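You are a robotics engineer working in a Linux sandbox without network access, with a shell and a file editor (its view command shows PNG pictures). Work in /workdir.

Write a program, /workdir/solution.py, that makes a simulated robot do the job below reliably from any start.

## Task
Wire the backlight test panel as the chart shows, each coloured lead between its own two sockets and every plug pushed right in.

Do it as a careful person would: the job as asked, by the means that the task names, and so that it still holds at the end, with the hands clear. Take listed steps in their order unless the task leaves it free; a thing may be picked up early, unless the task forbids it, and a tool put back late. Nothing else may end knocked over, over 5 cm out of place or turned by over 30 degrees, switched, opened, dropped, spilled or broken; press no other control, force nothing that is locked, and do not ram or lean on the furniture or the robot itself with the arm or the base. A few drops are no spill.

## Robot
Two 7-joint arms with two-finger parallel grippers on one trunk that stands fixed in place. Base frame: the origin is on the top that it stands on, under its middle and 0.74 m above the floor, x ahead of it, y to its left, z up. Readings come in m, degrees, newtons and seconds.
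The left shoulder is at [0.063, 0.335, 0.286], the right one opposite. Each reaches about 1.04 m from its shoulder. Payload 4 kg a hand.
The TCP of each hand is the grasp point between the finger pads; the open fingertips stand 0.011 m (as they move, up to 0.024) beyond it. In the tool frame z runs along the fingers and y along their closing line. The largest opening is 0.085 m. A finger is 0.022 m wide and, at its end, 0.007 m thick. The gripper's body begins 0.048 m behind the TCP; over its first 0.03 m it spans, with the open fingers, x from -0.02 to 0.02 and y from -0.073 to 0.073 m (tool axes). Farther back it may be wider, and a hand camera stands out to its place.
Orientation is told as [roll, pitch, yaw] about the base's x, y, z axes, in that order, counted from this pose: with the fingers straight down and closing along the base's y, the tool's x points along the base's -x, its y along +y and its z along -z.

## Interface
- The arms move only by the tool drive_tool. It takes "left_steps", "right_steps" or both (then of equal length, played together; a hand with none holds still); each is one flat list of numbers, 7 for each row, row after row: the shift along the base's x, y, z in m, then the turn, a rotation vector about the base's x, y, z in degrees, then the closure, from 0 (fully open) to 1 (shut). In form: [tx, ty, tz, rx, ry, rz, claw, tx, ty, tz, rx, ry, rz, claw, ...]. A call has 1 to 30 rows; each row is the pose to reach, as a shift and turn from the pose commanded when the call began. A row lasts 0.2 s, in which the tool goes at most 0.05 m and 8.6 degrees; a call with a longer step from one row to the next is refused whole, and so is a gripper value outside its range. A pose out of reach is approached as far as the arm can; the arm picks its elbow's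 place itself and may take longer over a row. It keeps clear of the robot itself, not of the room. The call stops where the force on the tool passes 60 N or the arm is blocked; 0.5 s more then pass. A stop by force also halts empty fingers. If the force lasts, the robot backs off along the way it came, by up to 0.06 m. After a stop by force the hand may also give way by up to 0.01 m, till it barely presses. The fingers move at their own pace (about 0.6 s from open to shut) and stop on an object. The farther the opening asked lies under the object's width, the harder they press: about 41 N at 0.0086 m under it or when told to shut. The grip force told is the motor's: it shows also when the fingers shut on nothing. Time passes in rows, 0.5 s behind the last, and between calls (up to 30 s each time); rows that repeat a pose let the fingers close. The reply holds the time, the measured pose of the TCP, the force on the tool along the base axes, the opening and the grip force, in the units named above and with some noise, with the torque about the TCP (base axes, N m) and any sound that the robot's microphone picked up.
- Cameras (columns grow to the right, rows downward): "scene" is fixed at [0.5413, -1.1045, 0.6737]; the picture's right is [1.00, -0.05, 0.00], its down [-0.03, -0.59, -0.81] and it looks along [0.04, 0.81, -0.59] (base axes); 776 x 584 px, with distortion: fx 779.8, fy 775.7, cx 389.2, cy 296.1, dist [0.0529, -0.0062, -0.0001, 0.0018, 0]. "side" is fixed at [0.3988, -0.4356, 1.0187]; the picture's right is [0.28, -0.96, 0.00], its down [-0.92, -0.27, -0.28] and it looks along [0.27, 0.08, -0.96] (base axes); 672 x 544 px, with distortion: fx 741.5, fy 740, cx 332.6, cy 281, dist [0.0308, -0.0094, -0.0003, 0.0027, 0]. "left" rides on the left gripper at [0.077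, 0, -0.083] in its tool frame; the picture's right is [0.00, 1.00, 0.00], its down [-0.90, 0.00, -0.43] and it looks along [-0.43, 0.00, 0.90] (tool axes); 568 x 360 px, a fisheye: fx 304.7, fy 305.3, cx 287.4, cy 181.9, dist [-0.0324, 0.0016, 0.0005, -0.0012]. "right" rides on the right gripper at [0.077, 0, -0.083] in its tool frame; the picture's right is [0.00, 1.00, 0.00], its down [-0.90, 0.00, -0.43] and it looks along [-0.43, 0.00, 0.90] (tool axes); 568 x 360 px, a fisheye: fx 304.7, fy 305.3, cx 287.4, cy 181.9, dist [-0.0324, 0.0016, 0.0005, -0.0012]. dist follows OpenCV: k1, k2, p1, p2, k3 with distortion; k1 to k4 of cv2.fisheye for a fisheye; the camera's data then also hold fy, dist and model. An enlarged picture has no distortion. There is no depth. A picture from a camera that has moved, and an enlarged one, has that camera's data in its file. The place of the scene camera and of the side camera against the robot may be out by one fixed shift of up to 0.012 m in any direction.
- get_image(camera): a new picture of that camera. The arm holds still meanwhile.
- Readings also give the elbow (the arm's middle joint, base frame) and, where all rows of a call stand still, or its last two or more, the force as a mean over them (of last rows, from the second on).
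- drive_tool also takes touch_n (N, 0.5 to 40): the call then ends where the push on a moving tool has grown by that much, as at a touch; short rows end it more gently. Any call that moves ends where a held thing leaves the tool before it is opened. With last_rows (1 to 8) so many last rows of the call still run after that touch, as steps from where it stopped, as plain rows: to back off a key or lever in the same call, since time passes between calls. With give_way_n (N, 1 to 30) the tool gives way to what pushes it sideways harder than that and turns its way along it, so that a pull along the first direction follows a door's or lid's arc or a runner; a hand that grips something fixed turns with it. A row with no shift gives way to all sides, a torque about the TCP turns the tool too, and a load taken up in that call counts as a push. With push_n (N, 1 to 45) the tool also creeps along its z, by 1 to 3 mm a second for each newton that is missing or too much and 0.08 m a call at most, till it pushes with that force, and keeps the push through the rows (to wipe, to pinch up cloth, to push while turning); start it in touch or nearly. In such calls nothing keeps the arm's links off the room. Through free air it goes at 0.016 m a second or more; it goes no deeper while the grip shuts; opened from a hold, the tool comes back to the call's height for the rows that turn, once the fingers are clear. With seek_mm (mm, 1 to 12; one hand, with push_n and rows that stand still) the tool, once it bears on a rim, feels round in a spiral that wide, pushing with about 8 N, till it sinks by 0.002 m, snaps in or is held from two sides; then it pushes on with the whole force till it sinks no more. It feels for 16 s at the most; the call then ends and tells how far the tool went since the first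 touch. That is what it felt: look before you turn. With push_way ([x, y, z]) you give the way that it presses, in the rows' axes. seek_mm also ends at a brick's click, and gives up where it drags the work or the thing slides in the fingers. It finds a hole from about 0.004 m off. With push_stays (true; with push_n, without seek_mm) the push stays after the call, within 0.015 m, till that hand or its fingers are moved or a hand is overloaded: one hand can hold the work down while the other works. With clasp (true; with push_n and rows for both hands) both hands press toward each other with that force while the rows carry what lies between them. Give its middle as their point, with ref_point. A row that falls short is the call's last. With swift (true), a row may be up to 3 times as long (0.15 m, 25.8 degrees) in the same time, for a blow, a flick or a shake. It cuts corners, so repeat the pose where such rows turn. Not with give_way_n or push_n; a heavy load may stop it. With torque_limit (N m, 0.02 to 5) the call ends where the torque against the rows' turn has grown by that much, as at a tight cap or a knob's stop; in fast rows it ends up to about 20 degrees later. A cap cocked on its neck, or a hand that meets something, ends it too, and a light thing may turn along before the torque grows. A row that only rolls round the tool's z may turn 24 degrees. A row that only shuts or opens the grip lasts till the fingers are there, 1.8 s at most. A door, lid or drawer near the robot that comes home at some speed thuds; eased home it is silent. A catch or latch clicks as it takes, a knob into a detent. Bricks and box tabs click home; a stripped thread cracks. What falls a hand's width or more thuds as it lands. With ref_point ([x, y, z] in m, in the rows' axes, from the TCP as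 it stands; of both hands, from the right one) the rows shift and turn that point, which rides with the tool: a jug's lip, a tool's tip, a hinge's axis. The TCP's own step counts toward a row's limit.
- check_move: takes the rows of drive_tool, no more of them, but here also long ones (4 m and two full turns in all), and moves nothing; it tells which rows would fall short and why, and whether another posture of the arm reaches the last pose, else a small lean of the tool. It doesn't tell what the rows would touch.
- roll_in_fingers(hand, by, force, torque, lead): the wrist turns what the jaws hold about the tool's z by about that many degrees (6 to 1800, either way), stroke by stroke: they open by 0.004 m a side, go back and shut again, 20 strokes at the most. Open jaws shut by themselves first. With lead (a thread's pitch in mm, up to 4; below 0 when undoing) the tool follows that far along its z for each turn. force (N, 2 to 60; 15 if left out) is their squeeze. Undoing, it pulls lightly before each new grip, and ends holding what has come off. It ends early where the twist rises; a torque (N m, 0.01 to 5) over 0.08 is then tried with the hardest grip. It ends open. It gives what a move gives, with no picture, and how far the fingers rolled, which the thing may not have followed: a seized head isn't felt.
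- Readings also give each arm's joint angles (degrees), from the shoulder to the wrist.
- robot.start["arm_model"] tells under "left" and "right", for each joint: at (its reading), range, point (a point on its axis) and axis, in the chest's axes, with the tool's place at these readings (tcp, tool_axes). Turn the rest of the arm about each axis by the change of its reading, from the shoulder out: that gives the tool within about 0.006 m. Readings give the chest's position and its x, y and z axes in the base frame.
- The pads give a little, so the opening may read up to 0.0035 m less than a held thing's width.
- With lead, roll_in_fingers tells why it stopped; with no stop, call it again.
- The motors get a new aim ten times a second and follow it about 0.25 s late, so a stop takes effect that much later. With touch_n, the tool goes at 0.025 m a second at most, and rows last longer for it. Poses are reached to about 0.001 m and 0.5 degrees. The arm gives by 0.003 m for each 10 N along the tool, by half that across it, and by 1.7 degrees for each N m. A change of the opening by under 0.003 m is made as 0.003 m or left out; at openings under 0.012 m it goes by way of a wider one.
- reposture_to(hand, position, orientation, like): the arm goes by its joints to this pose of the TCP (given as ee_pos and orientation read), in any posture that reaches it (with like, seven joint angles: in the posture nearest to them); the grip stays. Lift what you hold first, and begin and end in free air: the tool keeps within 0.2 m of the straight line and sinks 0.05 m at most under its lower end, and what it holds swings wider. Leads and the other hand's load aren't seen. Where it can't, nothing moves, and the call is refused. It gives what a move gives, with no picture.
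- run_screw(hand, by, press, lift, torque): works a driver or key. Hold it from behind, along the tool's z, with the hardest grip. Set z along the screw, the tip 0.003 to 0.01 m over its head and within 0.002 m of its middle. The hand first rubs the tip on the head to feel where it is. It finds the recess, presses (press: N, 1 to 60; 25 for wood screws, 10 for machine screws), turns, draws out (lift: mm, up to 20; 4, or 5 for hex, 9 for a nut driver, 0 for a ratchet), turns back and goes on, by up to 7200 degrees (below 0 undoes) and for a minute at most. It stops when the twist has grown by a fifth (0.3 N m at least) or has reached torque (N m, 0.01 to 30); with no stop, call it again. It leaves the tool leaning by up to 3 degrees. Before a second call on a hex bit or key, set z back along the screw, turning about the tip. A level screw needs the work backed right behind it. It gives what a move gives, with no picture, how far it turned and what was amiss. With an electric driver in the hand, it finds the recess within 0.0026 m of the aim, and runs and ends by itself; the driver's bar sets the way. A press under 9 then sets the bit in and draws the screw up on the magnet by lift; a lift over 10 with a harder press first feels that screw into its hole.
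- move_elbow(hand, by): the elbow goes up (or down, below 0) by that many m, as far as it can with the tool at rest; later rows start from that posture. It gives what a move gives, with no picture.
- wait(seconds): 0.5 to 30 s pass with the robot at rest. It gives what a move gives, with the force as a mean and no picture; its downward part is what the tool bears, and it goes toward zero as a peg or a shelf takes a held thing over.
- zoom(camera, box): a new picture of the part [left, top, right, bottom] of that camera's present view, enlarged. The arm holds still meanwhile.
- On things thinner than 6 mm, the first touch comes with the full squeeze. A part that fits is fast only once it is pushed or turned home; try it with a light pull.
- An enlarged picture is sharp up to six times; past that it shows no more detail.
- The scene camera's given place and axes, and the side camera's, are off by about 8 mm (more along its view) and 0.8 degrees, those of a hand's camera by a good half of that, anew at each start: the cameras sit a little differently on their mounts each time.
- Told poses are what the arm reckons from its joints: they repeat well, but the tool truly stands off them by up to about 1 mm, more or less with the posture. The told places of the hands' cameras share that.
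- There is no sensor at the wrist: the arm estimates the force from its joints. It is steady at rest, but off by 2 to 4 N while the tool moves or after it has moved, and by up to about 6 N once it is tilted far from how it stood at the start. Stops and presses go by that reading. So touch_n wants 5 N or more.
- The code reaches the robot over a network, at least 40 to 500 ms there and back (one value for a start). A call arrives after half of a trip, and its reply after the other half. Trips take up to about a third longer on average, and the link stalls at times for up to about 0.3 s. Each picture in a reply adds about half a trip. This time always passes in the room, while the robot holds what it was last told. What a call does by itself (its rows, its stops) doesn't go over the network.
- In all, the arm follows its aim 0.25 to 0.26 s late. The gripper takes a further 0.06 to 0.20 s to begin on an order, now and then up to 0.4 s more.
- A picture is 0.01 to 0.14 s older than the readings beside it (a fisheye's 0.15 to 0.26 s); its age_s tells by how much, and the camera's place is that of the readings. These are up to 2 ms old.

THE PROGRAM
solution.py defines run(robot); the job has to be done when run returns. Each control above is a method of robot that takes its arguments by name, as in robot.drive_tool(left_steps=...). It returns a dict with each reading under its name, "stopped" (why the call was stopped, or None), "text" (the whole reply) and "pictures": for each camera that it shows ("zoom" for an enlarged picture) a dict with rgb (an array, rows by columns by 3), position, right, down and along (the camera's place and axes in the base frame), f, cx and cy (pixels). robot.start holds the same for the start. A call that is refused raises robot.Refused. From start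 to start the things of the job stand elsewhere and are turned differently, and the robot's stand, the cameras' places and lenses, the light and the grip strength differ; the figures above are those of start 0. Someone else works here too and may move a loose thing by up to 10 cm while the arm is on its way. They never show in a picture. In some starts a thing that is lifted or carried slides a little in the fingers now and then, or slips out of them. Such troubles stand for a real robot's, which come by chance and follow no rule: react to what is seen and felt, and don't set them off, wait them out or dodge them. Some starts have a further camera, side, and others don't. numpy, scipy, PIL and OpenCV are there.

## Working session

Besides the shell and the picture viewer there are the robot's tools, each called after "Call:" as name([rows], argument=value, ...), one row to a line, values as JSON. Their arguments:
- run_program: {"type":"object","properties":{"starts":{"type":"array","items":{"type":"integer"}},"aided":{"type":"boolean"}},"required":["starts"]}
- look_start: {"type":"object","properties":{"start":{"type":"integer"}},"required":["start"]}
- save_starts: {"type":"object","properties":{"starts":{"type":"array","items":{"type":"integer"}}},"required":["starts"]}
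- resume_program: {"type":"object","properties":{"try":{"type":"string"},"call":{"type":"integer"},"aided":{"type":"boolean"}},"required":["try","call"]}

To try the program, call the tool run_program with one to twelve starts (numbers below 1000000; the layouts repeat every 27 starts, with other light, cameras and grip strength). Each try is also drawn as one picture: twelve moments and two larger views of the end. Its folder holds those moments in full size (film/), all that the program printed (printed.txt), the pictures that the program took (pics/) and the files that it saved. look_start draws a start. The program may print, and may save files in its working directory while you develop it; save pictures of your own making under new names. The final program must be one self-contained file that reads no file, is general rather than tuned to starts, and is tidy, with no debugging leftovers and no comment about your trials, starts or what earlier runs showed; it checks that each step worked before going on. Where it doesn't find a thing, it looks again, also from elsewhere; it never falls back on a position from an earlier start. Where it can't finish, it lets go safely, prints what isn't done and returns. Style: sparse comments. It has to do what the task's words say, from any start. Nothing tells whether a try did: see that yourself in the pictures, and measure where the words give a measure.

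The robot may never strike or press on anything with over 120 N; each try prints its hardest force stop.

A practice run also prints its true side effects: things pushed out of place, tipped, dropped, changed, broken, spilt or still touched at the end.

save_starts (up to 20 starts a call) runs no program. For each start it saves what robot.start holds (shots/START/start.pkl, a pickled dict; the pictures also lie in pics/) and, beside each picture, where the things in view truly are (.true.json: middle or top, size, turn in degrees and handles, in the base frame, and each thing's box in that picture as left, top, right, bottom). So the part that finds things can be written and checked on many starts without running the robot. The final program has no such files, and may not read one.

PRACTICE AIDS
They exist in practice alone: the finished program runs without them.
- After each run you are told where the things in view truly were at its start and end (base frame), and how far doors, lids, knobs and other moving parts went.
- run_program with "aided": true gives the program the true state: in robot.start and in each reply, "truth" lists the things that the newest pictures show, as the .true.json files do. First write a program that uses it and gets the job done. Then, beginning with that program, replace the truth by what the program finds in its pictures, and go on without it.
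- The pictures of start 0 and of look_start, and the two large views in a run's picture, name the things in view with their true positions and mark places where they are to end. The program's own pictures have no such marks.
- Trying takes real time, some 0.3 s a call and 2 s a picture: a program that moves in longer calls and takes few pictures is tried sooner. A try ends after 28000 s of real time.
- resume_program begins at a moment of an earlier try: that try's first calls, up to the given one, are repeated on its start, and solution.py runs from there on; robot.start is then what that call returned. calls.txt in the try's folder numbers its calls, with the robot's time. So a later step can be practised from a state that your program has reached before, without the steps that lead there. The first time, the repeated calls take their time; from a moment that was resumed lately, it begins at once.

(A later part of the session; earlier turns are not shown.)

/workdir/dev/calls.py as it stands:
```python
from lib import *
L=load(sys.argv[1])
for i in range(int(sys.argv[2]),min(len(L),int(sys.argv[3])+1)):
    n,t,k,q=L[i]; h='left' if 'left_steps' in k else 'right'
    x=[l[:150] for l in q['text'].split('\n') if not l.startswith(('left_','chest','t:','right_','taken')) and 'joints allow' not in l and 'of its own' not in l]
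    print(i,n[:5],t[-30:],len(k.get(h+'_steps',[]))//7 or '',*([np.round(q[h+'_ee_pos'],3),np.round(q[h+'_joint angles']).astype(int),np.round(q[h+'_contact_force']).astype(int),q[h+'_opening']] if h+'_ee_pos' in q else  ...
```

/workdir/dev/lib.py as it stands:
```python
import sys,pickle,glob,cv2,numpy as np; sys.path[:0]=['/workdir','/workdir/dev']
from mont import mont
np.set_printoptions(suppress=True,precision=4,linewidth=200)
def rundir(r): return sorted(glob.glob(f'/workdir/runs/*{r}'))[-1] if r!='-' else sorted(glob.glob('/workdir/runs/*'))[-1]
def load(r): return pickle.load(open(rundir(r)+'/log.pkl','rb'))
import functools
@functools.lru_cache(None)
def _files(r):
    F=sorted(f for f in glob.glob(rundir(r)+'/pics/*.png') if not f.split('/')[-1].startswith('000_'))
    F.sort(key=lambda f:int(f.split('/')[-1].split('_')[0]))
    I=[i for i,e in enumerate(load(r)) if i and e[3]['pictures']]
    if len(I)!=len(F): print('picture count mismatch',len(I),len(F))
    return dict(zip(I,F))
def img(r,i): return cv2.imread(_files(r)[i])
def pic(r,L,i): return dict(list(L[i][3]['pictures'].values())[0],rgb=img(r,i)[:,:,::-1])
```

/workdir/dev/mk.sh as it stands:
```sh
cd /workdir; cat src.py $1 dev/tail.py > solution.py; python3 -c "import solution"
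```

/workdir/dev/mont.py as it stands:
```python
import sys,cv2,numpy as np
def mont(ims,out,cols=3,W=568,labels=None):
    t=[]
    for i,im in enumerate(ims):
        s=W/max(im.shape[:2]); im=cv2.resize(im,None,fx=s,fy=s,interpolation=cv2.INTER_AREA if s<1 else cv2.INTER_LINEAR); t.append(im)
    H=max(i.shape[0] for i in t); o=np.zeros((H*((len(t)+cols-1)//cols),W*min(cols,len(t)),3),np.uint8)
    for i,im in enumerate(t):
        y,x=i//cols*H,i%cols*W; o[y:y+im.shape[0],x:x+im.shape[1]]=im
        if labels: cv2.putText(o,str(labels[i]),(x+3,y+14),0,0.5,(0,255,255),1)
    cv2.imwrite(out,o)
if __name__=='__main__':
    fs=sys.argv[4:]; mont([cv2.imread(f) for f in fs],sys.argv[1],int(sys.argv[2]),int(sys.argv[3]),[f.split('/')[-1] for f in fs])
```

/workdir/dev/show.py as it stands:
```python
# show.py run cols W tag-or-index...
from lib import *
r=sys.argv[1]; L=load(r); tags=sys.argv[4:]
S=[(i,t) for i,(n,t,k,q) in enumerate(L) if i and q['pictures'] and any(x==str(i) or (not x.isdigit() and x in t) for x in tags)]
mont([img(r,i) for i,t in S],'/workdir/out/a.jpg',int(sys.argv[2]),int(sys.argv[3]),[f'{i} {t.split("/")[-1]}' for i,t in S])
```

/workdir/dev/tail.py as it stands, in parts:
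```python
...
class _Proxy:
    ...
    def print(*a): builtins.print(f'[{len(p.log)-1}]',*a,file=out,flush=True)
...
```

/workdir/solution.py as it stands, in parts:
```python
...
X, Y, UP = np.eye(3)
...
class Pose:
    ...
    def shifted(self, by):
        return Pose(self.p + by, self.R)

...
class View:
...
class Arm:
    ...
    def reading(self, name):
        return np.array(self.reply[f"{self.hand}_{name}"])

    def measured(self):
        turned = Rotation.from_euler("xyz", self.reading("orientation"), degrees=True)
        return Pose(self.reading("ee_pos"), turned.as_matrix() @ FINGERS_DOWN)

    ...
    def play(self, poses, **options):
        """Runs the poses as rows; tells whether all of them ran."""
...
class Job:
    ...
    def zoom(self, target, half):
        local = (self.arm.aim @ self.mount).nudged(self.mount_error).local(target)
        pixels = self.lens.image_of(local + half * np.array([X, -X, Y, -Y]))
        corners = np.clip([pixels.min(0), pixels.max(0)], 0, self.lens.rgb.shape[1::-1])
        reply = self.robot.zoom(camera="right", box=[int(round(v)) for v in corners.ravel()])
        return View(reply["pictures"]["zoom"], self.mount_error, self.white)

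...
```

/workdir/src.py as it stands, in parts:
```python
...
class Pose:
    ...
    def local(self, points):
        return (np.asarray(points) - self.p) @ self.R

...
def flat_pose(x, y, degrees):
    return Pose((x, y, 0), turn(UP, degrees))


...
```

```bash
cd /workdir; for d in runs/011_*; do echo == $d; grep -v "back\|  pre\|  held\|  hole \[\|  insp\|push 30.*snap" $d/out.txt | cut -c1-150; done
```

```text
== runs/011_start0
[18]   calib 30 [-1.9346 -0.2505  0.3592 -1.2077 -7.718  -7.5322] [ 0.7041 -0.3224  0.    ] -46.02949354107772 0.476012351548308
[24]   calib 42 [-1.9574 -1.2196  0.6575 -4.2687 -7.6191 -7.0093] [ 0.7041 -0.3225  0.    ] -46.06765040890749 0.2863132247180793
[30] ['red', 'blue', 'red', 'yellow', 'green', 'blue', 'yellow', 'green'] [1.0476 1.     1.0296]
[34] blue 5 [ 0.125 -0.115  0.007] panel [ 0.7045 -0.3222  0.    ] -46.0
[54]   push 30 [0.1 0.1 3.4] [-0.1 -2.2  1.4]   it sank and bears again, or i
[56]   push 45 [-1.   1.3 -2.2] [ 0.2 -3.4  1.8] snap  it sank and bears again, or i
[63] blue 1 [-0.175 -0.117  0.006] panel [ 0.7048 -0.3224  0.    ] -46.1
[90] red 0 [-0.143 -0.148  0.006] panel [ 0.7044 -0.3223  0.    ] -46.0
[117] red 2 [ 0.084 -0.108  0.007] panel [ 0.7048 -0.3229  0.    ] -46.0
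[137]   push 30 [-0.5  0.1  3.3] [ 1.3 -4.1  0.1]   it sank and bears again, or i
[139]   push 45 [-2.1  1.5  3.6] [ 6.4 -1.7  3.4]  
[141]   push 45 [ 1.4  1.9 -1.4] [-0.3 -2.4  1.6] snap  it sank and bears again, or i
[148] yellow 6 [ 0.19  -0.065  0.008] panel [ 0.7046 -0.3224  0.    ] -46.1
[168]   push 30 [-0.   0.7  2.2] [-0.3 -3.4  2. ]   it sank and bears again, or i
[170]   push 45 [ 0.2  1.2 -3.9] [ 1.5 -3.   3.1] snap  it sank and bears again, or i
[177] yellow 3 [-0.128 -0.08   0.006] panel [ 0.7043 -0.3222  0.    ] -46.0
[197]   push 30 [-0.4  0.6  2.6] [ 1.5 -2.   0.3]   it sank and bears again, or i
[199]   push 45 [ 0.5  0.8 -2. ] [ 0.2 -4.   2.3] snap  it sank and bears again, or i
[207] green 7 [ 0.114 -0.203  0.005] panel [ 0.7045 -0.3223  0.    ] -46.1
[227]   push 30 [-0.7  0.6  2.7] [ 0.7 -1.6  2.4]   it sank and bears again, or i
[229]   push 45 [-0.5  1.1 -2.1] [-0.6 -3.   2.1] snap  it sank and bears again, or i
[237] green 4 [-0.089 -0.133  0.006] panel [ 0.7042 -0.3209  0.    ] -46.0
[257]   push 30 [-0.2  0.5  2.3] [ 0.9 -4.1  3.7]   it sank and bears again, or i
[259]   push 45 [-0.3  0.7 -8. ] [-0.8 -3.5  3. ] snap  it sank and bears again, or i
== runs/011_start1
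[18]   calib 29 [  0.115    2.2125 -12.5381  -1.1717  10.9729  -9.7769] [ 0.6968 -0.2934  0.    ] -44.846251514321146 0.30198367954649097
[24]   calib 41 [  1.053    1.5099 -12.4436  -3.2271   8.3307 -10.4599] [ 0.6967 -0.2934  0.    ] -44.87250459854324 0.24009969175362045
[30] ['red', 'blue', 'red', 'yellow', 'green', 'blue', 'yellow', 'green'] [1.0091 1.     1.0755]
[34] blue 1 [-0.168 -0.1    0.007] panel [ 0.6968 -0.293   0.    ] -44.9
[55]   push 30 [-0.2 -0.4  2.3] [-1.8  0.4  0.1]   it sank and bears again, or i
[57]   push 45 [-0.8  1.1 -2.2] [-2.4  1.  -0.3] snap  it sank and bears again, or i
[64] blue 5 [ 0.088 -0.203  0.007] panel [ 0.6971 -0.2931  0.    ] -44.9
[91] green 7 [ 0.264 -0.185  0.005] panel [ 0.6966 -0.2929  0.    ] -44.9
[111]   push 30 [0.1 0.9 0.3] [-2.9  1.2  1.6]   it sank and bears again, or i
[113]   push 45 [-0.1  1.5 -2.9] [-3.6  0.9  2.6] snap  it sank and bears again, or i
[120] green 4 [-0.053 -0.18   0.006] panel [ 0.6969 -0.2929  0.    ] -44.9
[140]   push 30 [-0.2  1.9  2.3] [-2.2  2.5 -1.5]   it sank and bears again, or i
[142]   push 45 [  0.6   1.9 -13.5] [-2.5  0.6  1.4] snap  it sank and bears again, or i
[149] red 2 [ 0.295 -0.108  0.005] panel [ 0.6966 -0.2928  0.    ] -44.9
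[176] red 0 [-0.097 -0.116  0.004] panel [ 0.6969 -0.2931  0.    ] -44.9
[203] yellow 3 [-0.265 -0.017  0.008] panel [ 0.6967 -0.2932  0.    ] -44.9
[222]   hole None
[224]   push 30 [ -2.3 -11.6  18.5] [-4.   0.2 -0.6]   it sank and bears again, or i
[228]   hole None
[230]   push 30 [  1.7 -11.1  12.6] [-2.4  0.6 -2.9]   it sank and bears again, or i
[234]   hole None
[236]   push 30 [ -2.5 -10.2  13.3] [-3.3 -0.7 -1.4]   it sank and bears again, or i
[237] Trying again: a yellow plug did not find its socket.
[245] yellow 6 [-0.062 -0.018  0.008] panel [ 0.7308 -0.317   0.    ] -43.9
[257] Trying again: the fingers missed a yellow plug.
[264] yellow 3 [-0.099  0.001  0.001] panel [ 0.7303 -0.3163  0.    ] -42.9
[276] Trying again: the fingers missed a yellow plug.
[283] yellow 6 [-0.061 -0.076  0.004] panel [ 0.7305 -0.3169  0.    ] -42.8
[301]   hole None
[303]   push 30 [ 6.1 -3.8  3.9] [-1.4  0.7  0.1]   it sank and bears again, or i
[305]   push 45 [ 8.7 -2.8 -2.5] [-2.9  1.9  1.5] snap  it sank and bears again, or i
[313] yellow 3 [-0.029 -0.058  0.006] panel [ 0.7305 -0.3169  0.    ] -42.8
[337]   hole None
[339]   push 30 [-1.   0.7 14.6] [-0.3  2.6  2.9]  
[343]   hole None
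[345]   push 30 [ 0.4 -2.2 14.6] [-0.8  1.3  5.5]  
[349]   hole None
[351]   push 30 [-0.5 -0.8 13.6] [-1.   3.6  5.6]  
[352] Trying again: a yellow plug did not find its socket.
[365] yellow 3 [ 0.088 -0.014 -0.003] panel [ 0.7305 -0.3169  0.    ] -42.8
[371] Trying again: there is no room to grip a yellow plug.
[379] yellow 3 [0.004 0.009 0.009] panel [ 0.7305 -0.3169  0.    ] -42.8
[397]   hole None
[399]   push 30 [ 2.9 -2.  18.5] [-1.8  0.8  5.7]  
[403]   hole None
[405]   push 30 [-0.1 -0.5 17.7] [0.1 0.9 5.8]  
[409]   hole None
[411]   push 30 [-2.  -0.6 17.2] [ 0.3 -0.2  6.2]  
[412] Trying again: a yellow plug did not find its socket.
[425] yellow 3 [-0.003  0.008  0.014] panel [ 0.7305 -0.3169  0.    ] -42.8
[443]   hole None
[445]   push 30 [-4.3 -0.7  6.2] [-2.2 -1.6  0.1]   the held thing left the tool;
[447]   push 45 [ -3.7   8.4 -11. ] [-3.9 -0.7  4. ]   it sank and bears again, or i
[449]   push 45 [ -4.6   9.6 -11.9] [-3.1  2.5  6.2]  
== runs/011_start2
[18]   calib 29 [-0.8047 -2.065   3.1833 -1.4068  0.1555 -2.92  ] [ 0.7103 -0.3859  0.    ] -45.83533776115933 0.43145320573895546
[24]   calib 41 [-1.2371 -2.5369  3.5105 -2.9542  1.5006 -1.8563] [ 0.7102 -0.386   0.    ] -45.879525146755824 0.35159509032965897
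[30] ['red', 'blue', 'red', 'yellow', 'green', 'blue', 'yellow', 'green'] [1.0418 1.     1.1144]
[34] blue 1 [-0.282 -0.01   0.007] panel [ 0.7098 -0.3857  0.    ] -45.7
[55]   push 30 [-0.1 -0.7 -1.2] [-2.9 -1.6  0.5]   it sank and bears again, or i
[57]   push 45 [ 0.2  0.1 -7.4] [ 1.2 -2.2  2.5] snap  it sank and bears again, or i
[64] blue 5 [ 0.074 -0.144  0.007] panel [ 0.7101 -0.3856  0.    ] -45.7
[84]   push 30 [ 0.  -0.5 -0.1] [0.2 0.3 2.6]   it sank and bears again, or i
[86]   push 45 [ 0.3  0.9 -2.3] [0.4 0.2 3.8] snap  it sank and bears again, or i
[93] yellow 3 [-0.223 -0.06   0.007] panel [ 0.7101 -0.3855  0.    ] -45.8
[121] yellow 6 [ 0.184 -0.117  0.007] panel [ 0.7103 -0.3858  0.    ] -45.8
[141]   push 30 [ 0.1 -1.5  0.3] [ 0.7 -1.9  1.7]   it sank and bears again, or i
[143]   push 45 [ 0.5  0.5 -4.1] [-0.1 -0.8  0.7] snap  it sank and bears again, or i
[150] red 2 [ 0.265 -0.115  0.006] panel [ 0.7096 -0.3853  0.    ] -45.7
[171]   push 30 [ 0.1 -0.  -1.4] [ 0.7 -1.8  0.9]   it sank and bears again, or i
[173]   push 45 [-0.2  1.1 -6.9] [ 0.2 -0.1  1.5] snap  it sank and bears again, or i
[180] red 0 [-0.093 -0.205  0.004] panel [ 0.7102 -0.3858  0.    ] -45.8
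[200]   push 30 [-0.6 -0.9 -0.4] [-1.7 -0.9  0.2]   it sank and bears again, or i
[202]   push 45 [-0.1  0.6 -3. ] [ 1.1 -1.8  1.9] snap  it sank and bears again, or i
[209] green 7 [ 0.139 -0.227  0.006] panel [ 0.7098 -0.3851  0.    ] -45.8
[236] green 4 [-0.075 -0.156  0.007] panel [ 0.7096 -0.3853  0.    ] -45.8
[269] Trying again: the arm does not reach there.
[282] Trying again: the arm does not reach there.
[295] Trying again: the arm does not reach there.
[308] Trying again: the arm does not reach there.
[321] Trying again: the arm does not reach there.
[334] Trying again: the arm does not reach there.
[347] Trying again: the arm does not reach there.
== runs/011_start3
[18]   calib 29 [ 0.9784 -3.7741  1.074  -8.4977 -0.5087 -1.2364] [ 0.6899 -0.2921  0.    ] -44.41534969680279 0.31171884019243634
[24]   calib 41 [  0.8011  -4.929    1.4576 -12.1593  -0.0532  -0.3329] [ 0.6899 -0.2922  0.    ] -44.47773417381862 0.2753046354732886
[30] ['red', 'blue', 'red', 'yellow', 'green', 'blue', 'yellow', 'green'] [1.0349 1.     1.0173]
[34] blue 1 [-0.235 -0.103  0.007] panel [ 0.689  -0.2922  0.    ] -44.4
[62] blue 5 [ 0.128 -0.128  0.007] panel [ 0.6891 -0.2925  0.    ] -44.3
[89] yellow 6 [ 0.261 -0.073  0.007] panel [ 0.6887 -0.2924  0.    ] -44.3
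[116] yellow 3 [-0.117 -0.074  0.007] panel [ 0.6894 -0.2921  0.    ] -44.5
[136]   push 30 [ 0.4 -0.4  2.6] [-0.7 -0.3  2.9]   it sank and bears again, or i
[138]   push 45 [ 0.2 -0.7 -8.3] [ 0.1 -0.8  5.7] snap  it sank and bears again, or i
[145] red 0 [-0.117 -0.197  0.006] panel [ 0.6892 -0.2925  0.    ] -44.3
[173] red 2 [ 0.077 -0.128  0.006] panel [ 0.6891 -0.2927  0.    ] -44.3
[200] green 7 [ 0.161 -0.248  0.006] panel [ 0.6888 -0.2927  0.    ] -44.3
[227] green 4 [-0.083 -0.142  0.006] panel [ 0.6887 -0.2921  0.    ] -44.3
== runs/011_start4
[18]   calib 29 [-5.9167  7.4045  5.5298  5.8061  5.9283 -8.6729] [ 0.6935 -0.3017  0.    ] -45.155850120689244 0.32328718619640784
[24]   calib 41 [ -4.6931   5.8919   5.8376   1.2504   2.313  -10.0852] [ 0.6934 -0.3017  0.    ] -45.211075539493095 0.37008415877174994
[30] ['red', 'blue', 'red', 'yellow', 'green', 'blue', 'yellow', 'green'] [0.9844 1.     1.1214]
[34] red 0 [-0.118 -0.119  0.005] panel [ 0.6938 -0.3012  0.    ] -45.0
[55]   push 30 [-0.2  0.1  0.9] [ 0.3 -0.4  3.1]   it sank and bears again, or i
[57]   push 45 [-1.2  1.9 -0.4] [1.1 1.9 6.2]  
[59]   push 45 [  1.1   1.2 -11.4] [0.1 0.8 3.5] snap  it sank and bears again, or i
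[66] red 2 [ 0.09  -0.14   0.006] panel [ 0.6936 -0.3014  0.    ] -44.9
[93] blue 5 [ 0.132 -0.116  0.006] panel [ 0.6935 -0.3015  0.    ] -45.0
[114]   push 30 [ 0.8 -0.8  1.5] [0.  1.4 4.2]   it sank and bears again, or i
[116]   push 45 [ 0.6 -0.4 -2.5] [-0.7  0.9  5.3] snap  it sank and bears again, or i
[123] blue 1 [-0.159 -0.15   0.006] panel [ 0.694  -0.3014  0.    ] -45.0
[143]   push 30 [ 0.1 -0.4  1.5] [-0.5  0.8  2.5]   it sank and bears again, or i
[145]   push 45 [ 0.   0.5 -2.1] [0.6 1.1 2.8] snap  it sank and bears again, or i
[152] yellow 6 [ 0.105 -0.064  0.007] panel [ 0.6935 -0.3014  0.    ] -45.0
[173]   push 30 [ 1.3 -1.1  1.1] [-0.7  0.5  5.5]   it sank and bears again, or i
[175]   push 45 [ 1.1 -0.3 -2.8] [0.8 0.6 3.9] snap  it sank and bears again, or i
[182] yellow 3 [-0.13  -0.09   0.005] panel [ 0.6936 -0.301   0.    ] -44.9
[209] green 7 [ 0.214 -0.238  0.003] panel [ 0.6938 -0.3015  0.    ] -45.0
[229]   push 30 [ 0.7 -0.9 -0.7] [-1.2  0.7  5.5]   it sank and bears again, or i
[231]   push 45 [ 0.7 -0.4 -2.6] [-1.4  1.   5.2] snap  it sank and bears again, or i
[238] green 4 [-0.066 -0.163  0.006] panel [ 0.6939 -0.3011  0.    ] -45.0
[258]   push 30 [ 0.4 -0.1  2. ] [ 0.1 -0.8  1.9]   it sank and bears again, or i
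[260]   push 45 [ 0.7 -0.1 -3.3] [ 0.3 -0.1  5.1] snap  it sank and bears again, or i
== runs/011_start5
[18]   calib 28 [ 1.6769  2.5034  5.9166 -3.0296 -3.3532 -2.4331] [ 0.6987 -0.3101  0.    ] -42.718928459750664 0.21003062031006658
[24]   calib 40 [ 1.7887  1.9342  6.0897 -4.8555 -3.672  -2.7738] [ 0.6987 -0.3101  0.    ] -42.699514768613874 0.17597331290850662
[30] ['red', 'blue', 'red', 'yellow', 'green', 'blue', 'yellow', 'green'] [1.0313 1.     1.0301]
[34] yellow 3 [-0.273 -0.039  0.005] panel [ 0.6983 -0.3097  0.    ] -42.7
[53]   hole None
[55]   push 30 [ 0.5 -0.7  3.2] [2.5 1.9 2.8]   it sank and bears again, or i
[57]   push 45 [ 1.4 -1.5 -8.6] [0.5 1.  5.4] snap  it sank and bears again, or i
[64] yellow 6 [ 0.107 -0.067  0.006] panel [ 0.6981 -0.3099  0.    ] -42.7
[84]   push 30 [ 0.1 -0.9  0.2] [0.8 0.8 3.8]   it sank and bears again, or i
[86]   push 45 [ 1.4  0.  -8.2] [-0.1  1.1  5.2] snap  it sank and bears again, or i
[93] blue 5 [ 0.207 -0.099  0.009] panel [ 0.6978 -0.3098  0.    ] -42.6
[121] blue 1 [-0.168 -0.133  0.002] panel [ 0.6984 -0.3101  0.    ] -42.7
[148] red 0 [-0.291 -0.115  0.005] panel [ 0.6982 -0.3101  0.    ] -42.6
[168]   push 30 [ 0.4 -0.7  3.5] [0.8 0.3 2.5]   it sank and bears again, or i
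[170]   push 45 [ 0.7 -0.6 -9.5] [0.6 1.9 2.8] snap  it sank and bears again, or i
[177] red 2 [ 0.059 -0.142  0.005] panel [ 0.6982 -0.3096  0.    ] -42.7
[197]   push 30 [ 0.3 -0.9 -1. ] [0.6 0.7 2.8]   it sank and bears again, or i
[199]   push 45 [ 1.6 -1.  -8.9] [0.5 0.1 5.4] snap  it sank and bears again, or i
[206] green 7 [ 0.232 -0.221  0.004] panel [ 0.6979 -0.3098  0.    ] -42.6
[233] green 4 [-0.06  -0.174  0.005] panel [ 0.6983 -0.3098  0.    ] -42.6
```

```bash
cd /workdir/dev && cat > tr.py <<'E'
# tr.py run name a b : truth changes in panel frame
from lib import *
from src import flat_pose
L=load(sys.argv[1]); seen=[]
P=next(t for e in L for t in e[3].get('truth',[]) if 'panel' in t['name']); P=flat_pose(*P['centre'][:2],P['yaw'])@flat_pose(0,-.03,0)
for i in range(int(sys.argv[3]),min(len(L),int(sys.argv[4])+1)):
    if not L[i][3]['pictures']: continue
    for t in L[i][3].get('truth',[]):
        key=(t['name'],tuple(t['centre']))
        if any(n in t['name'] for n in sys.argv[2].split(',')) and key not in seen:
            seen.append(key); print(i,L[i][1][-18:],t['name'][:10],(1000*P.local(t['centre'])).round().astype(int),t['yaw'],t['tilt'])
E
python3 tr.py 011_start5 "yellow ban,red ban" 0 300; echo; python3 tr.py 011_start1 "yellow ban,panel" 195 250; python3 calls.py 011_start1 213 222; python3 show.py 011_start1 4 420 202 206 209 213 220 222 243 244
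```

```text
0  red banana [-280 -115    6] 120.0 90
0  red banana [  71 -161    6] 119.0 90
0  yellow ban [-263  -41    6] 149.0 90
0  yellow ban [ 92 -84   6] 157.0 90
51 xt/insert/see_held yellow ban [-28 -50 115] 46.0 1
51 xt/insert/see_held yellow ban [ 95 -73   6] 38.0 90
53 xt/insert/see_held yellow ban [-29   3  83] 46.0 0
53 xt/insert/see_held yellow ban [ 95 -74   6] 40.0 90
63 next/choose/survey yellow ban [-29   1  54] 48.0 1
63 next/choose/survey yellow ban [ 96 -67   6] 74.0 90
80 xt/insert/see_held yellow ban [-28   0  56] 57.0 1
80 xt/insert/see_held yellow ban [127 -49 113] 48.0 0
82 xt/insert/see_held yellow ban [126   4  82] 48.0 0
92 next/choose/survey yellow ban [-29   1  56] 57.0 0
92 next/choose/survey yellow ban [128   0  54] 51.0 1
137 xt/insert/see_held red banana [-279 -115    6] 146.0 90
137 xt/insert/see_held yellow ban [128   1  54] 51.0 0
147 next/choose/survey yellow ban [128   1  54] 51.0 0
164 xt/insert/see_held red banana [-172  -52  114] 47.0 0
164 xt/insert/see_held red banana [  55 -140    9] -85.0 75
166 xt/insert/see_held red banana [-173    1   82] 47.0 1
166 xt/insert/see_held red banana [  52 -134    6] -155.0 90
176 next/choose/survey red banana [-172   -1   54] 48.0 1
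193 xt/insert/see_held red banana [-73 -50 112] -132.0 1
195 xt/insert/see_held red banana [-74   4  81] -132.0 0
205 next/choose/survey red banana [-72   0  56] -131.0 1

202 next/choose/survey yellow ban [-255  -19    8] 127.0 97
202 next/choose/survey yellow ban [ 98 -73   6] 111.0 90
202 next/choose/survey backlight  [ 0 30 28] -45.0 0
220 xt/insert/see_held yellow ban [-33 -52 111] 45.0 1
220 xt/insert/see_held yellow ban [-16 -58   6] 48.0 90
220 xt/insert/see_held backlight  [40 18 28] -38.0 0
222 xt/insert/see_held yellow ban [-28  -6  94] 45.0 5
222 xt/insert/see_held yellow ban [-19 -58   6] 40.0 90
222 xt/insert/see_held backlight  [42 31 28] -41.0 0
226 xt/insert/see_held yellow ban [-28  -6  80] 45.0 5
226 xt/insert/see_held yellow ban [-22 -58   6] 38.0 90
226 xt/insert/see_held backlight  [41 34 28] -42.0 0
228 xt/insert/see_held yellow ban [-28  -3  81] 46.0 1
228 xt/insert/see_held yellow ban [-25 -57   6] 35.0 90
228 xt/insert/see_held backlight  [40 37 28] -43.0 0
232 xt/insert/see_held yellow ban [-28  -5  81] 45.0 2
243 next/choose/survey yellow ban [-28 -15  54] 103.0 46
243 next/choose/survey yellow ban [-28 -69   6] 33.0 90
213 zoom plug_next/pick 
214 drive plug_next/pick/line 5 [ 0.51  -0.137  0.028] [ -3  53 -23  89  -2  49 -64] [ 1 -1  0] 0.0287
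215 drive plug_next/pick/grip 3 [ 0.51  -0.137  0.028] [ -3  53 -23  89  -2  49 -64] [ 1 -1  0] 0.0121
216 drive plug_next/pick/line 9 [ 0.523 -0.154  0.136] [ -5  44 -24  82  -4  65 -64] [ -2   0 -10] 0.0121
217 check plug_next/insert/move/route 5 every row is in reach
218 drive plug_next/insert/move/line 18 [ 0.617 -0.313  0.122] [-71  90 -74 111  38   7  54] [-10   7 -12] 0.0121
219 drive plug_next/insert/move/line 2 [ 0.622 -0.321  0.122] [-73  95 -76 111  42   7  60] [-11   6 -12] 0.0121
220 zoom plug_next/insert/see_held 
221 drive plug_next/insert/line 6 [ 0.659 -0.292  0.105] [-65  95 -74 107  42   2  58] [-20  -5  12] 0.0121
222 zoom plug_next/insert/see_held 
```

View /workdir/out/a.jpg

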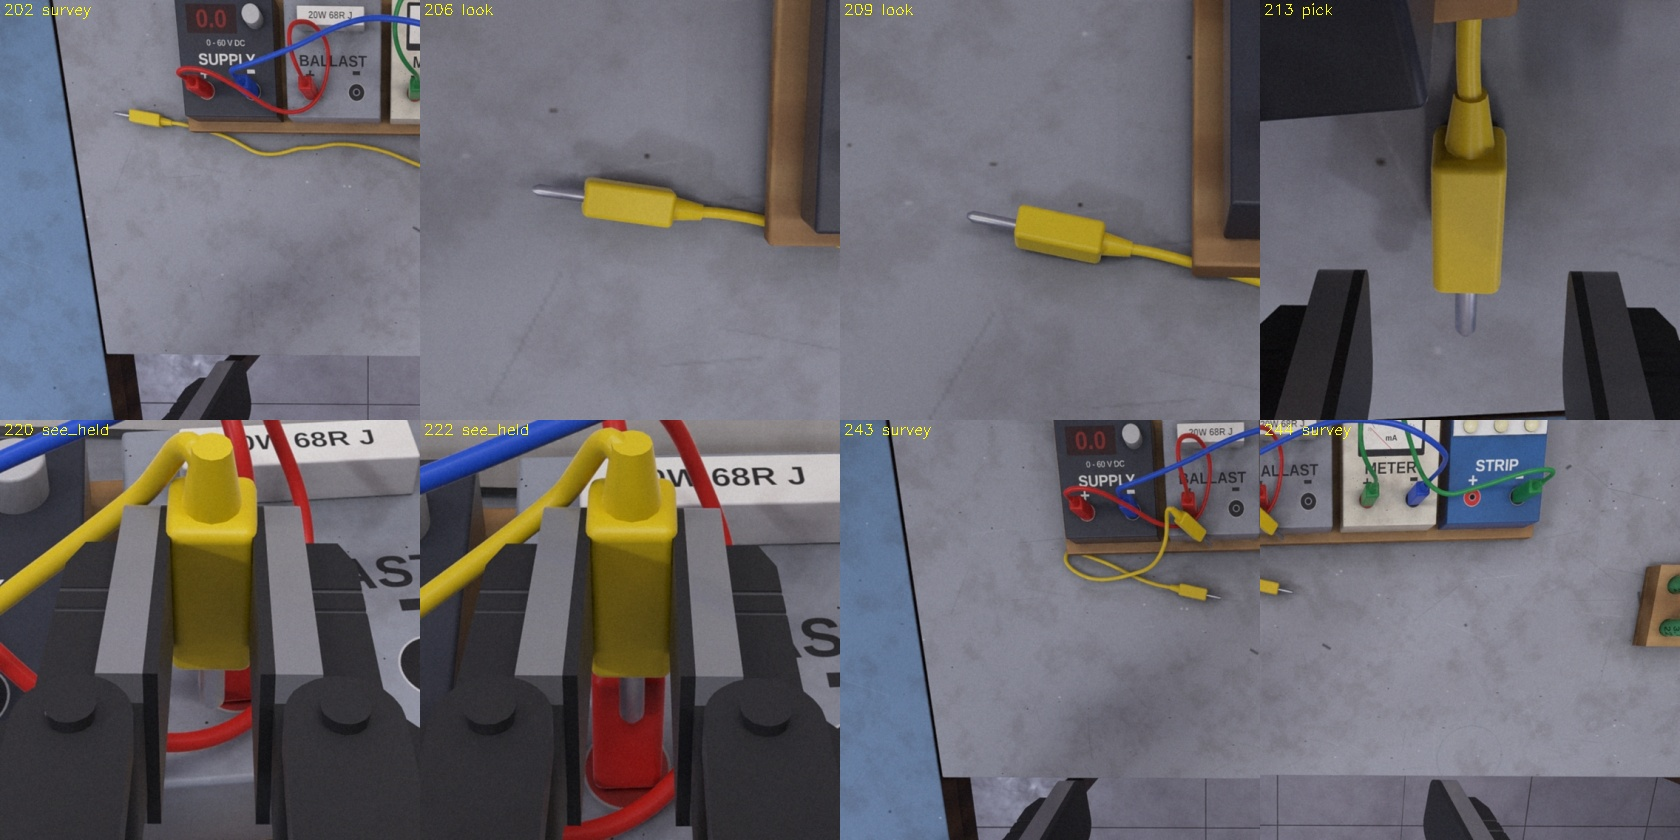

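```bash
cd /workdir/dev
python3 - <<'E'
from lib import *
import collections
for s in range(6):
    L=load(f'011_start{s}')
    print(s,[(i,e[3]['heard']) for i,e in enumerate(L) if e[3].get('heard') and (e[3]['heard']!='snap' or 'press' not in e[1])], L[50][3].get('right_grasp_force'),L[52][3].get('right_grasp_force'))
E
python3 calls.py 011_start5 54 60; python3 calls.py 011_start5 196 202; grep insp ../runs/011_start5/out.txt;  grep insp ../runs/011_start0/out.txt
cat > tail.py <<'E'


import pickle, sys, traceback
_run = run
_jobs = []
_init = Job.__init__
def _new(self, robot): _jobs.append(self); _init(self, robot)
Job.__init__ = _new
def _plain(v):
    if isinstance(v, Pose): return ('#Pose', v.p.tolist(), v.R.tolist())
    if isinstance(v, np.ndarray): return ('#arr', v.tolist())
    if isinstance(v, np.generic): return v.item()
    if isinstance(v, View): return ('#View', {k: _plain(x) for k, x in v.data.items() if k != 'rgb'}, v.rgb.shape)
    if isinstance(v, (Arm, Job)): return ('#' + type(v).__name__, {k: _plain(x) for k, x in v.__dict__.items() if k not in ('robot', 'reply') and not (isinstance(x, np.ndarray) and x.size > 500)})
    if isinstance(v, (list, tuple)): return type(v)(_plain(x) for x in v)
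    if isinstance(v, dict): return {k: _plain(x) for k, x in v.items()}
    if isinstance(v, set): return set(v)
    return v
class _Proxy:
    def __init__(s, r): s.r=r; s.start=r.start; s.Refused=r.Refused; s.log=[('start','',{},r.start)]; s.states=[]
    def __getattr__(s, name):
        def f(**k):
            tag='/'.join(x.name for x in traceback.extract_stack()[:-1] if x.filename.endswith('solution.py') and x.name not in('run','wire','<listcomp>','zoom','play','plug_next'))
            state=_plain(_jobs[0]) if _jobs else None
            r=getattr(s.r,name)(**k); q=dict(r)
            s.states.append(state)
            q['pictures']={c:dict(p,rgb=None) for c,p in r['pictures'].items()}
            s.log.append((name,tag,k,q)); return r
        return f
def run(robot):
    global print
    p=_Proxy(robot); out=open('out.txt','w'); import builtins
    np.set_printoptions(suppress=True,precision=4,linewidth=200)
    def print(*a): builtins.print(f'[{len(p.log)-1}]',*a,file=out,flush=True)
    try: _run(p)
    except Exception: print(traceback.format_exc()); builtins.print('EXC')
    finally:
        p.log[0]=('start','',{},dict(robot.start,pictures={c:dict(q,rgb=None) for c,q in robot.start['pictures'].items()})); pickle.dump(p.log,open('log.pkl','wb')); pickle.dump(p.states,open('states.pkl','wb'))
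E
cat > res.py <<'E'
# res.py RUN CALL code.py : builds solution.py that restores the Job as it was after that call and runs go(job) from code.py
from lib import *
import os
r,c=sys.argv[1],int(sys.argv[2])
st=pickle.load(open(rundir(r)+'/states.pkl','rb'))[c]
open('/workdir/dev/_x.py','w').write(f'''

def _back(v, robot):
    if isinstance(v, tuple) and v and isinstance(v[0], str) and v[0][0] == '#':
        if v[0] == '#Pose': return Pose(v[1], np.array(v[2]))
        if v[0] == '#arr': return np.array(v[1])
        if v[0] == '#View': return View(dict(_back(v[1], robot), rgb=np.zeros(v[2])))
        o = object.__new__(globals()[v[0][1:]]); o.__dict__.update(_back(v[1], robot), robot=robot, reply=robot.start); return o
    if isinstance(v, (list, tuple)): return type(v)(_back(x, robot) for x in v)
    if isinstance(v, dict): return {{k: _back(x, robot) for k, x in v.items()}}
    return v
def run(robot):
    job = _back({st!r}, robot); _jobs.append(job)
    if 'right_ee_pos' not in robot.start: job.arm.reply = job.helper.reply = robot.wait(seconds=0.5)
    go(job)
'''+open(sys.argv[3]).read())
os.system('sh /workdir/dev/mk.sh dev/_x.py')
E
cat > e5.py <<'E'

def run(robot):
    P=flat_pose(0.7043,-0.3222,-46.0)
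    a=object.__new__(Arm); a.robot=robot; a.hand='right'; a.reply=robot.wait(seconds=0.5); a.closure=1.0; a.heard=''; a.aim=a.measured(); p0=a.aim; f0=a.reading('contact_force')
    def rep(t):
        p=a.measured()
        print(t,(1000*P.R.T@(p.p-p0.p)).round(1),(P.R.T@Rotation.from_matrix(p.R@p0.R.T).as_rotvec(degrees=True)).round(1),(P.R.T@(a.reading('contact_force')-f0)).round(1),a.heard,a.reply['stopped'] or '')
    def tr():
        print([(t['centre'],t['tilt']) for t in robot.zoom(camera='right',box=[230,150,340,300])['truth'] if 'blue ban' in t['name']])
    for d in [4,8,11,13,15,17,19,21,23,25,27,29,31,33,35,37,39,41,43,45,40,35,30,26,23,21,19,17,15,13,11,9,7,5,3,1]:
        a.play([p0.shifted(-d/1000*UP)]*2); rep(d)
        if d in (23,45,15): tr()
E
sh mk.sh dev/e5.py
```

```text
0 [] None None
1 [] 43.0 43.0
2 [] 25.5 25.8
3 [] 24.9 24.2
4 [] 37.6 38.3
5 [] 27.2 27.5
54 drive plug_next/insert/line 3 [ 0.662 -0.308  0.087] [-62  86 -67 104  -4   6  98] [1 2 2] 0.012
55 drive plug_next/insert/press_home 2 [ 0.661 -0.309  0.07 ] [-64  92 -68 102   0   7 100] [2 2 3] 0.012 the right tool went since the first touch: [-0.0005, -0.0005, -0.008] stopped in row 2 (right hand): it sank and bears again, or is held from two sides; the commanded pose is now the measured one
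56 drive ug_next/insert/press_home/line 2 [ 0.662 -0.308  0.071] [-63  89 -67 103  -2   6  99] [4 3 4] 0.012
57 drive plug_next/insert/press_home 2 [ 0.661 -0.31   0.059] [-66  99 -71  99   3  12 103] [0 1 5] 0.012 the right tool went since the first touch: [-0.0011, -0.002, -0.0125] heard: snap stopped in row 2 (right hand): it sank and bears again, or is held from two sides; the commanded pose is now the measured one
58 drive plug_next/insert/let_go/grip 3 [ 0.662 -0.311  0.059] [-66  99 -71  99   3  12 103] [1 0 5] 0.0255
59 drive plug_next/insert/let_go/line 6 [ 0.629 -0.346  0.071] [-72  97 -70 102   4  16 102] [0 2 2] 0.026
60 drive plug_next/insert/let_go/line 5 [ 0.61  -0.368  0.159] [-77  86 -74 106   0  19  96] [1 1 2] 0.026
196 drive plug_next/insert/line 3 [ 0.631 -0.276  0.087] [-18  58   7 113  72 -72 -12] [0 1 3] 0.012
197 drive plug_next/insert/press_home 2 [ 0.63  -0.278  0.067] [-23  68   3 110  72 -80  -3] [1 1 3] 0.012 the right tool went since the first touch: [-0.0009, -0.0007, -0.0126] stopped in row 2 (right hand): it sank and bears again, or is held from two sides; the commanded pose is now the measured one
198 drive ug_next/insert/press_home/line 3 [ 0.632 -0.276  0.07 ] [-19  61   6 112  72 -72  -9] [3 3 6] 0.012
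199 drive plug_next/insert/press_home 2 [ 0.631 -0.279  0.059] [-23  66   4 107  76 -76  -8] [0 0 5] 0.012 the right tool went since the first touch: [-0.0008, -0.0031, -0.0109] heard: snap stopped in row 2 (right hand): it sank and bears again, or is held from two sides; the commanded pose is now the measured one
200 drive plug_next/insert/let_go/grip 3 [ 0.631 -0.278  0.059] [-23  66   4 107  77 -76  -8] [0 2 5] 0.026
201 drive plug_next/insert/let_go/line 6 [ 0.6   -0.317  0.072] [-28  64   6 110  82 -78  -7] [2 0 2] 0.026
202 drive plug_next/insert/let_go/line 5 [ 0.582 -0.338  0.161] [-30  51   8 114  88 -80 -16] [0 2 2] 0.026
[262]   insp 0 0.88 [-0.2  0.2 -1. ] [-0.01 -0.02 -1.  ]
[262]   insp 1 0.87 [-0.  -0.3 -0.2] [-0.02 -0.02 -1.  ]
[262]   insp 2 0.84 [-0.1  0.1  0.2] [-0.01  0.   -1.  ]
[262]   insp 3 0.74 [-0.1  0.1  1.4] [-0.03 -0.02 -1.  ]
[268]   insp 4 0.79 [-0.4  0.2  0.1] [ 0.02  0.03 -1.  ]
[268]   insp 5 0.79 [-0.4 -0.1 -1.1] [-0.01  0.01 -1.  ]
[268]   insp 6 0.79 [-0.5  0.3 -0.6] [ 0.    0.02 -1.  ]
[268]   insp 7 0.89 [-0.7  0.  -1.5] [-0.03  0.01 -1.  ]
[268]   insp 0 0.8 [ 1.1  0.1 -2.2] [-0.01 -0.02 -1.  ]
[268]   insp 1 0.86 [ 1.2  0.4 -2.3] [ 0.    0.01 -1.  ]
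[268]   insp 2 0.83 [ 1.5 -0.  -3.4] [-0.02 -0.01 -1.  ]
[268]   insp 3 0.91 [ 1.3 -0.3 -1.2] [-0.04  0.   -1.  ]
[274]   insp 4 0.83 [ 0.8 -0.6  0.6] [ 0.02  0.03 -1.  ]
[274]   insp 5 0.88 [ 1.  -0.7 -0.1] [ 0.    0.01 -1.  ]
[274]   insp 6 0.84 [ 1.1 -0.4  0.2] [ 0.02  0.02 -1.  ]
[274]   insp 7 0.94 [ 0.3 -1.4  0.2] [-0.02  0.01 -1.  ]
```

Call:
resume_program(try="011_start0", call=53, aided=true)

```text
start 0: the program ran to its end; ended at 102 s after 42 calls; force stops 0; side effects: tl blue lead b is still touched; picture: runs/012_start0/film.png
truly, at the start (base frame, m): red patch lead middle [0.633, -0.456, 0.003]; red banana plug middle [0.506, -0.33, 0.006], turned 121.0 degrees; red banana plug middle [0.759, -0.582, 0.006], turned 126.0 degrees; yellow patch lead middle [0.651, -0.374, 0.003]; yellow banana plug middle [0.521, -0.252, 0.006], turned 155.0 degrees; yellow banana plug middle [0.781, -0.496, 0.006], turned 162.0 degrees; green patch lead middle [0.516, -0.398, 0.003]; green banana plug middle [0.402, -0.261, 0.006], turned 116.0 degrees; green banana plug middle [0.63, -0.536, 0.006], turned 111.0 degrees; blue patch lead middle [0.57, -0.362, 0.003]; blue banana plug middle [0.44, -0.24, 0.006], turned 161.0 degrees; blue banana plug middle [0.7, -0.484, 0.006], turned 169.0 degrees; wiring chart middle [0.857, -0.166, 0.133], turned -46.0 degrees; backlight test panel middle [0.726, -0.301, 0.028], turned -46.0 degrees
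truly, at the end (base frame, m): red patch lead middle [0.633, -0.456, 0.003]; red banana plug middle [0.506, -0.33, 0.006], turned 123.0 degrees; red banana plug middle [0.759, -0.582, 0.006], turned 126.0 degrees; yellow patch lead middle [0.651, -0.374, 0.003]; yellow banana plug middle [0.521, -0.252, 0.006], turned 148.0 degrees; yellow banana plug middle [0.781, -0.496, 0.006], turned 159.0 degrees; green patch lead middle [0.516, -0.398, 0.003]; green banana plug middle [0.402, -0.261, 0.006], turned 116.0 degrees; green banana plug middle [0.63, -0.536, 0.006], turned 111.0 degrees; blue patch lead middle [0.658, -0.323, 0.065]; blue banana plug middle [0.509, -0.28, 0.006], turned 74.0 degrees; blue banana plug middle [0.753, -0.375, 0.074], turned -135.0 degrees; backlight test panel middle [0.724, -0.302, 0.028], turned -47.0 degrees; wiring chart middle [0.857, -0.166, 0.133], turned -46.0 degrees; green lithium cell middle [0.937, -0.623, 0.038], turned -33.0 degrees; green lithium cell middle [0.906, -0.654, 0.038], turned -70.0 degrees
```

```bash
cd /workdir; cat $(ls -d runs/* | tail -1)/out.txt
```

```text
[2] 4 [ 0.4 -0.5 -4.1] [0. 0. 0.] [-0.1 -0.2  0.1]  
[3] 8 [ 0.1  0.4 -5.6] [ 0.3 -0.1  0. ] [-0.2  0.7  4.1]  
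[4] 11 [-0.4  1.2 -9.3] [0.4 0.  0.1] [-1.   1.8  4. ]  
[5] 13 [-0.3  1.3 -9.4] [ 0.4 -0.   0.1] [-1.7 -0.   6.3]  
[6] 15 [ -0.    1.1 -10.3] [0.6 0.1 0.2] [-2.4  0.4  8.4]  
[7] [([0.509, -0.28, 0.006], 90), ([0.754, -0.374, 0.065], 1)]
[8] 17 [ -0.    1.1 -14. ] [0.4 0.1 0.1] [-1.6  0.2  5.9]  
[9] 19 [ -0.    1.3 -14.8] [0.4 0.1 0.3] [-2.   0.1  8. ]  
[10] 21 [ -0.    1.1 -15.1] [0.5 0.  0.2] [-2.3 -0.3  9.9]  
[11] 23 [ -0.3   1.1 -15.7] [ 0.7 -0.1  0.2] [-1.6  0.4 11.7]  
[12] [([0.509, -0.28, 0.006], 90), ([0.754, -0.374, 0.059], 1)]
[13] 25 [ -0.2   1.1 -16.2] [ 0.7 -0.1  0.3] [-3.2 -1.8 14.9]  
[14] 27 [ -0.3   1.  -16.5] [ 0.8 -0.1  0.4] [-3.6 -1.8 16.4]  
[15] 29 [ -0.3   0.8 -17. ] [ 1.  -0.1  0.4] [-3.9 -2.3 18.9]  
[16] 31 [ -0.2   0.8 -17.1] [ 1.  -0.1  0.4] [-4.1 -2.4 20.7]  
[17] 33 [ -0.2   0.8 -17.4] [ 1.2 -0.1  0.4] [-4.6 -2.9 23.6]  
[18] 35 [ -0.4   1.1 -21.7] [ 1.1 -0.2  0.3] [-4.3 -2.1 21. ] snap 
[19] 37 [ -0.4   1.  -21.7] [ 1.1 -0.3  0.5] [-5.  -3.1 24. ]  
[20] 39 [ -0.4   1.  -21.8] [ 1.1 -0.3  0.5] [-5.5 -3.3 26.8]  
[21] 41 [ -0.4   0.9 -21.8] [ 1.2 -0.3  0.5] [-5.9 -3.9 29.6]  
[22] 43 [ -0.4   0.9 -21.9] [ 1.3 -0.3  0.6] [-6.5 -4.3 32.3]  
[23] 45 [ -0.4   0.9 -22. ] [ 1.5 -0.4  0.6] [-7.  -4.6 34.7]  
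[24] [([0.509, -0.28, 0.006], 89), ([0.754, -0.374, 0.054], 1)]
[25] 40 [ -0.4   1.1 -21.9] [ 1.5 -0.3  0.5] [-5.5 -3.6 28.2]  
[26] 35 [ -0.4   1.2 -21.8] [ 1.1 -0.2  0.3] [-4.3 -2.5 21.5]  
[27] 30 [ -0.4   1.3 -21.8] [ 0.9 -0.1  0.2] [-2.   1.5 13.8]  
[28] 26 [ -0.4   1.5 -21.6] [ 0.6 -0.1  0.2] [-1.   2.5  8. ]  
[29] 23 [ -0.4   1.6 -21.5] [ 0.3 -0.   0.1] [-0.2  3.2  3.8]  
[30] [([0.509, -0.28, 0.006], 89), ([0.754, -0.374, 0.054], 0)]
[31] 21 [ -0.4   1.6 -21.5] [ 0.2 -0.   0.1] [0.4 3.7 1.2]  
[32] 19 [ -0.4   1.8 -21.4] [0.  0.1 0.2] [ 1.   4.3 -1.5]  
[33] 17 [ -0.4   2.  -21.3] [-0.1  0.1  0.1] [ 1.5  5.  -4.3]  
[34] 15 [ -0.4   2.  -21.2] [-0.3  0.1  0.1] [ 2.1  5.6 -7.1]  
[35] [([0.509, -0.28, 0.006], 89), ([0.754, -0.373, 0.054], 1)]
[36] 13 [ -0.5   2.1 -21.1] [-0.5  0.1  0.1] [ 2.6  6.3 -9.9]  
[37] 11 [ -0.7   0.6 -20.9] [-0.8  0.2  0.1] [  1.7   4.5 -13.1]  
[38] 9 [ -0.8  -0.3 -17.2] [-1.1  0.2  0.2] [ -0.8  -1.1 -17.1]  
[39] 7 [ 1.3  0.6 -4.7] [ 0.2 -0.2  0. ] [0.3 1.1 1.9] pop 
[40] 5 [ 0.4 -0.2 -5.3] [-0.1  0.   0.1] [-0.   0.1 -0.2]  
[41] 3 [ 0.4 -0.3 -3.4] [-0.2 -0.   0.1] [ 0.3  0.1 -1.6]  
[42] 1 [ 0.2 -0.2 -1.3] [-0.2 -0.   0.1] [ 0.6  0.4 -2.3]  
```

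```bash
cd /workdir/dev
python3 calls.py 011_start5 61 82 | cut -c1-130; python3 show.py 011_start5 3 568 62 80 82 91 259 262
```

```text
61 check _next/choose/survey/move/route 2 every row is in reach
62 drive g_next/choose/survey/move/line 10 [ 0.585 -0.432  0.353] [-40  32 -44  64  12  83  50] [ 0  1 -1] 0.0851
63 zoom plug_next/choose/survey 
64 zoom plug_next/choose/survey 
65 check k/look_closely/look/move/route 1 every row is in reach
66 drive ck/look_closely/look/move/line 7 [ 0.649 -0.54   0.158] [-58  56 -49  72   8  53  72] [0 1 1] 0.0851
67 zoom ug_next/pick/look_closely/look 
68 check k/look_closely/look/move/route 1 every row is in reach
69 drive ck/look_closely/look/move/line 5 [ 0.704 -0.424  0.193] [-28  51 -35  57  16  69  50] [1 0 0] 0.0851
70 zoom ug_next/pick/look_closely/look 
71 check plug_next/pick/move/route 10 every row is in reach
72 drive plug_next/pick/move/line 15 [ 0.696 -0.403  0.135] [-20  48 -36  80  55  53 103] [ 2  1 -1] 0.0205
73 drive plug_next/pick/line 4 [ 0.708 -0.412  0.056] [-18  56 -33  81  61  46  98] [0 1 0] 0.0205
74 zoom plug_next/pick 
75 drive plug_next/pick/line 5 [ 0.712 -0.417  0.027] [-18  58 -31  80  63  44  96] [1 2 1] 0.0205
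76 drive plug_next/pick/grip 3 [ 0.712 -0.417  0.027] [-18  58 -31  80  63  44  96] [1 2 2] 0.012
77 drive plug_next/pick/line 9 [ 0.696 -0.403  0.135] [-19  48 -36  80  55  53 103] [0 0 0] 0.012
78 check plug_next/insert/move/route 5 every row is in reach
79 drive plug_next/insert/move/line 18 [ 0.744 -0.45   0.127] [-62  88 -75  72  11  38  84] [0 1 2] 0.012
80 zoom plug_next/insert/see_held 
81 drive plug_next/insert/line 6 [ 0.78  -0.409  0.095] [-56  91 -74  68  12  34  85] [0 1 1] 0.012
82 zoom plug_next/insert/see_held 
```

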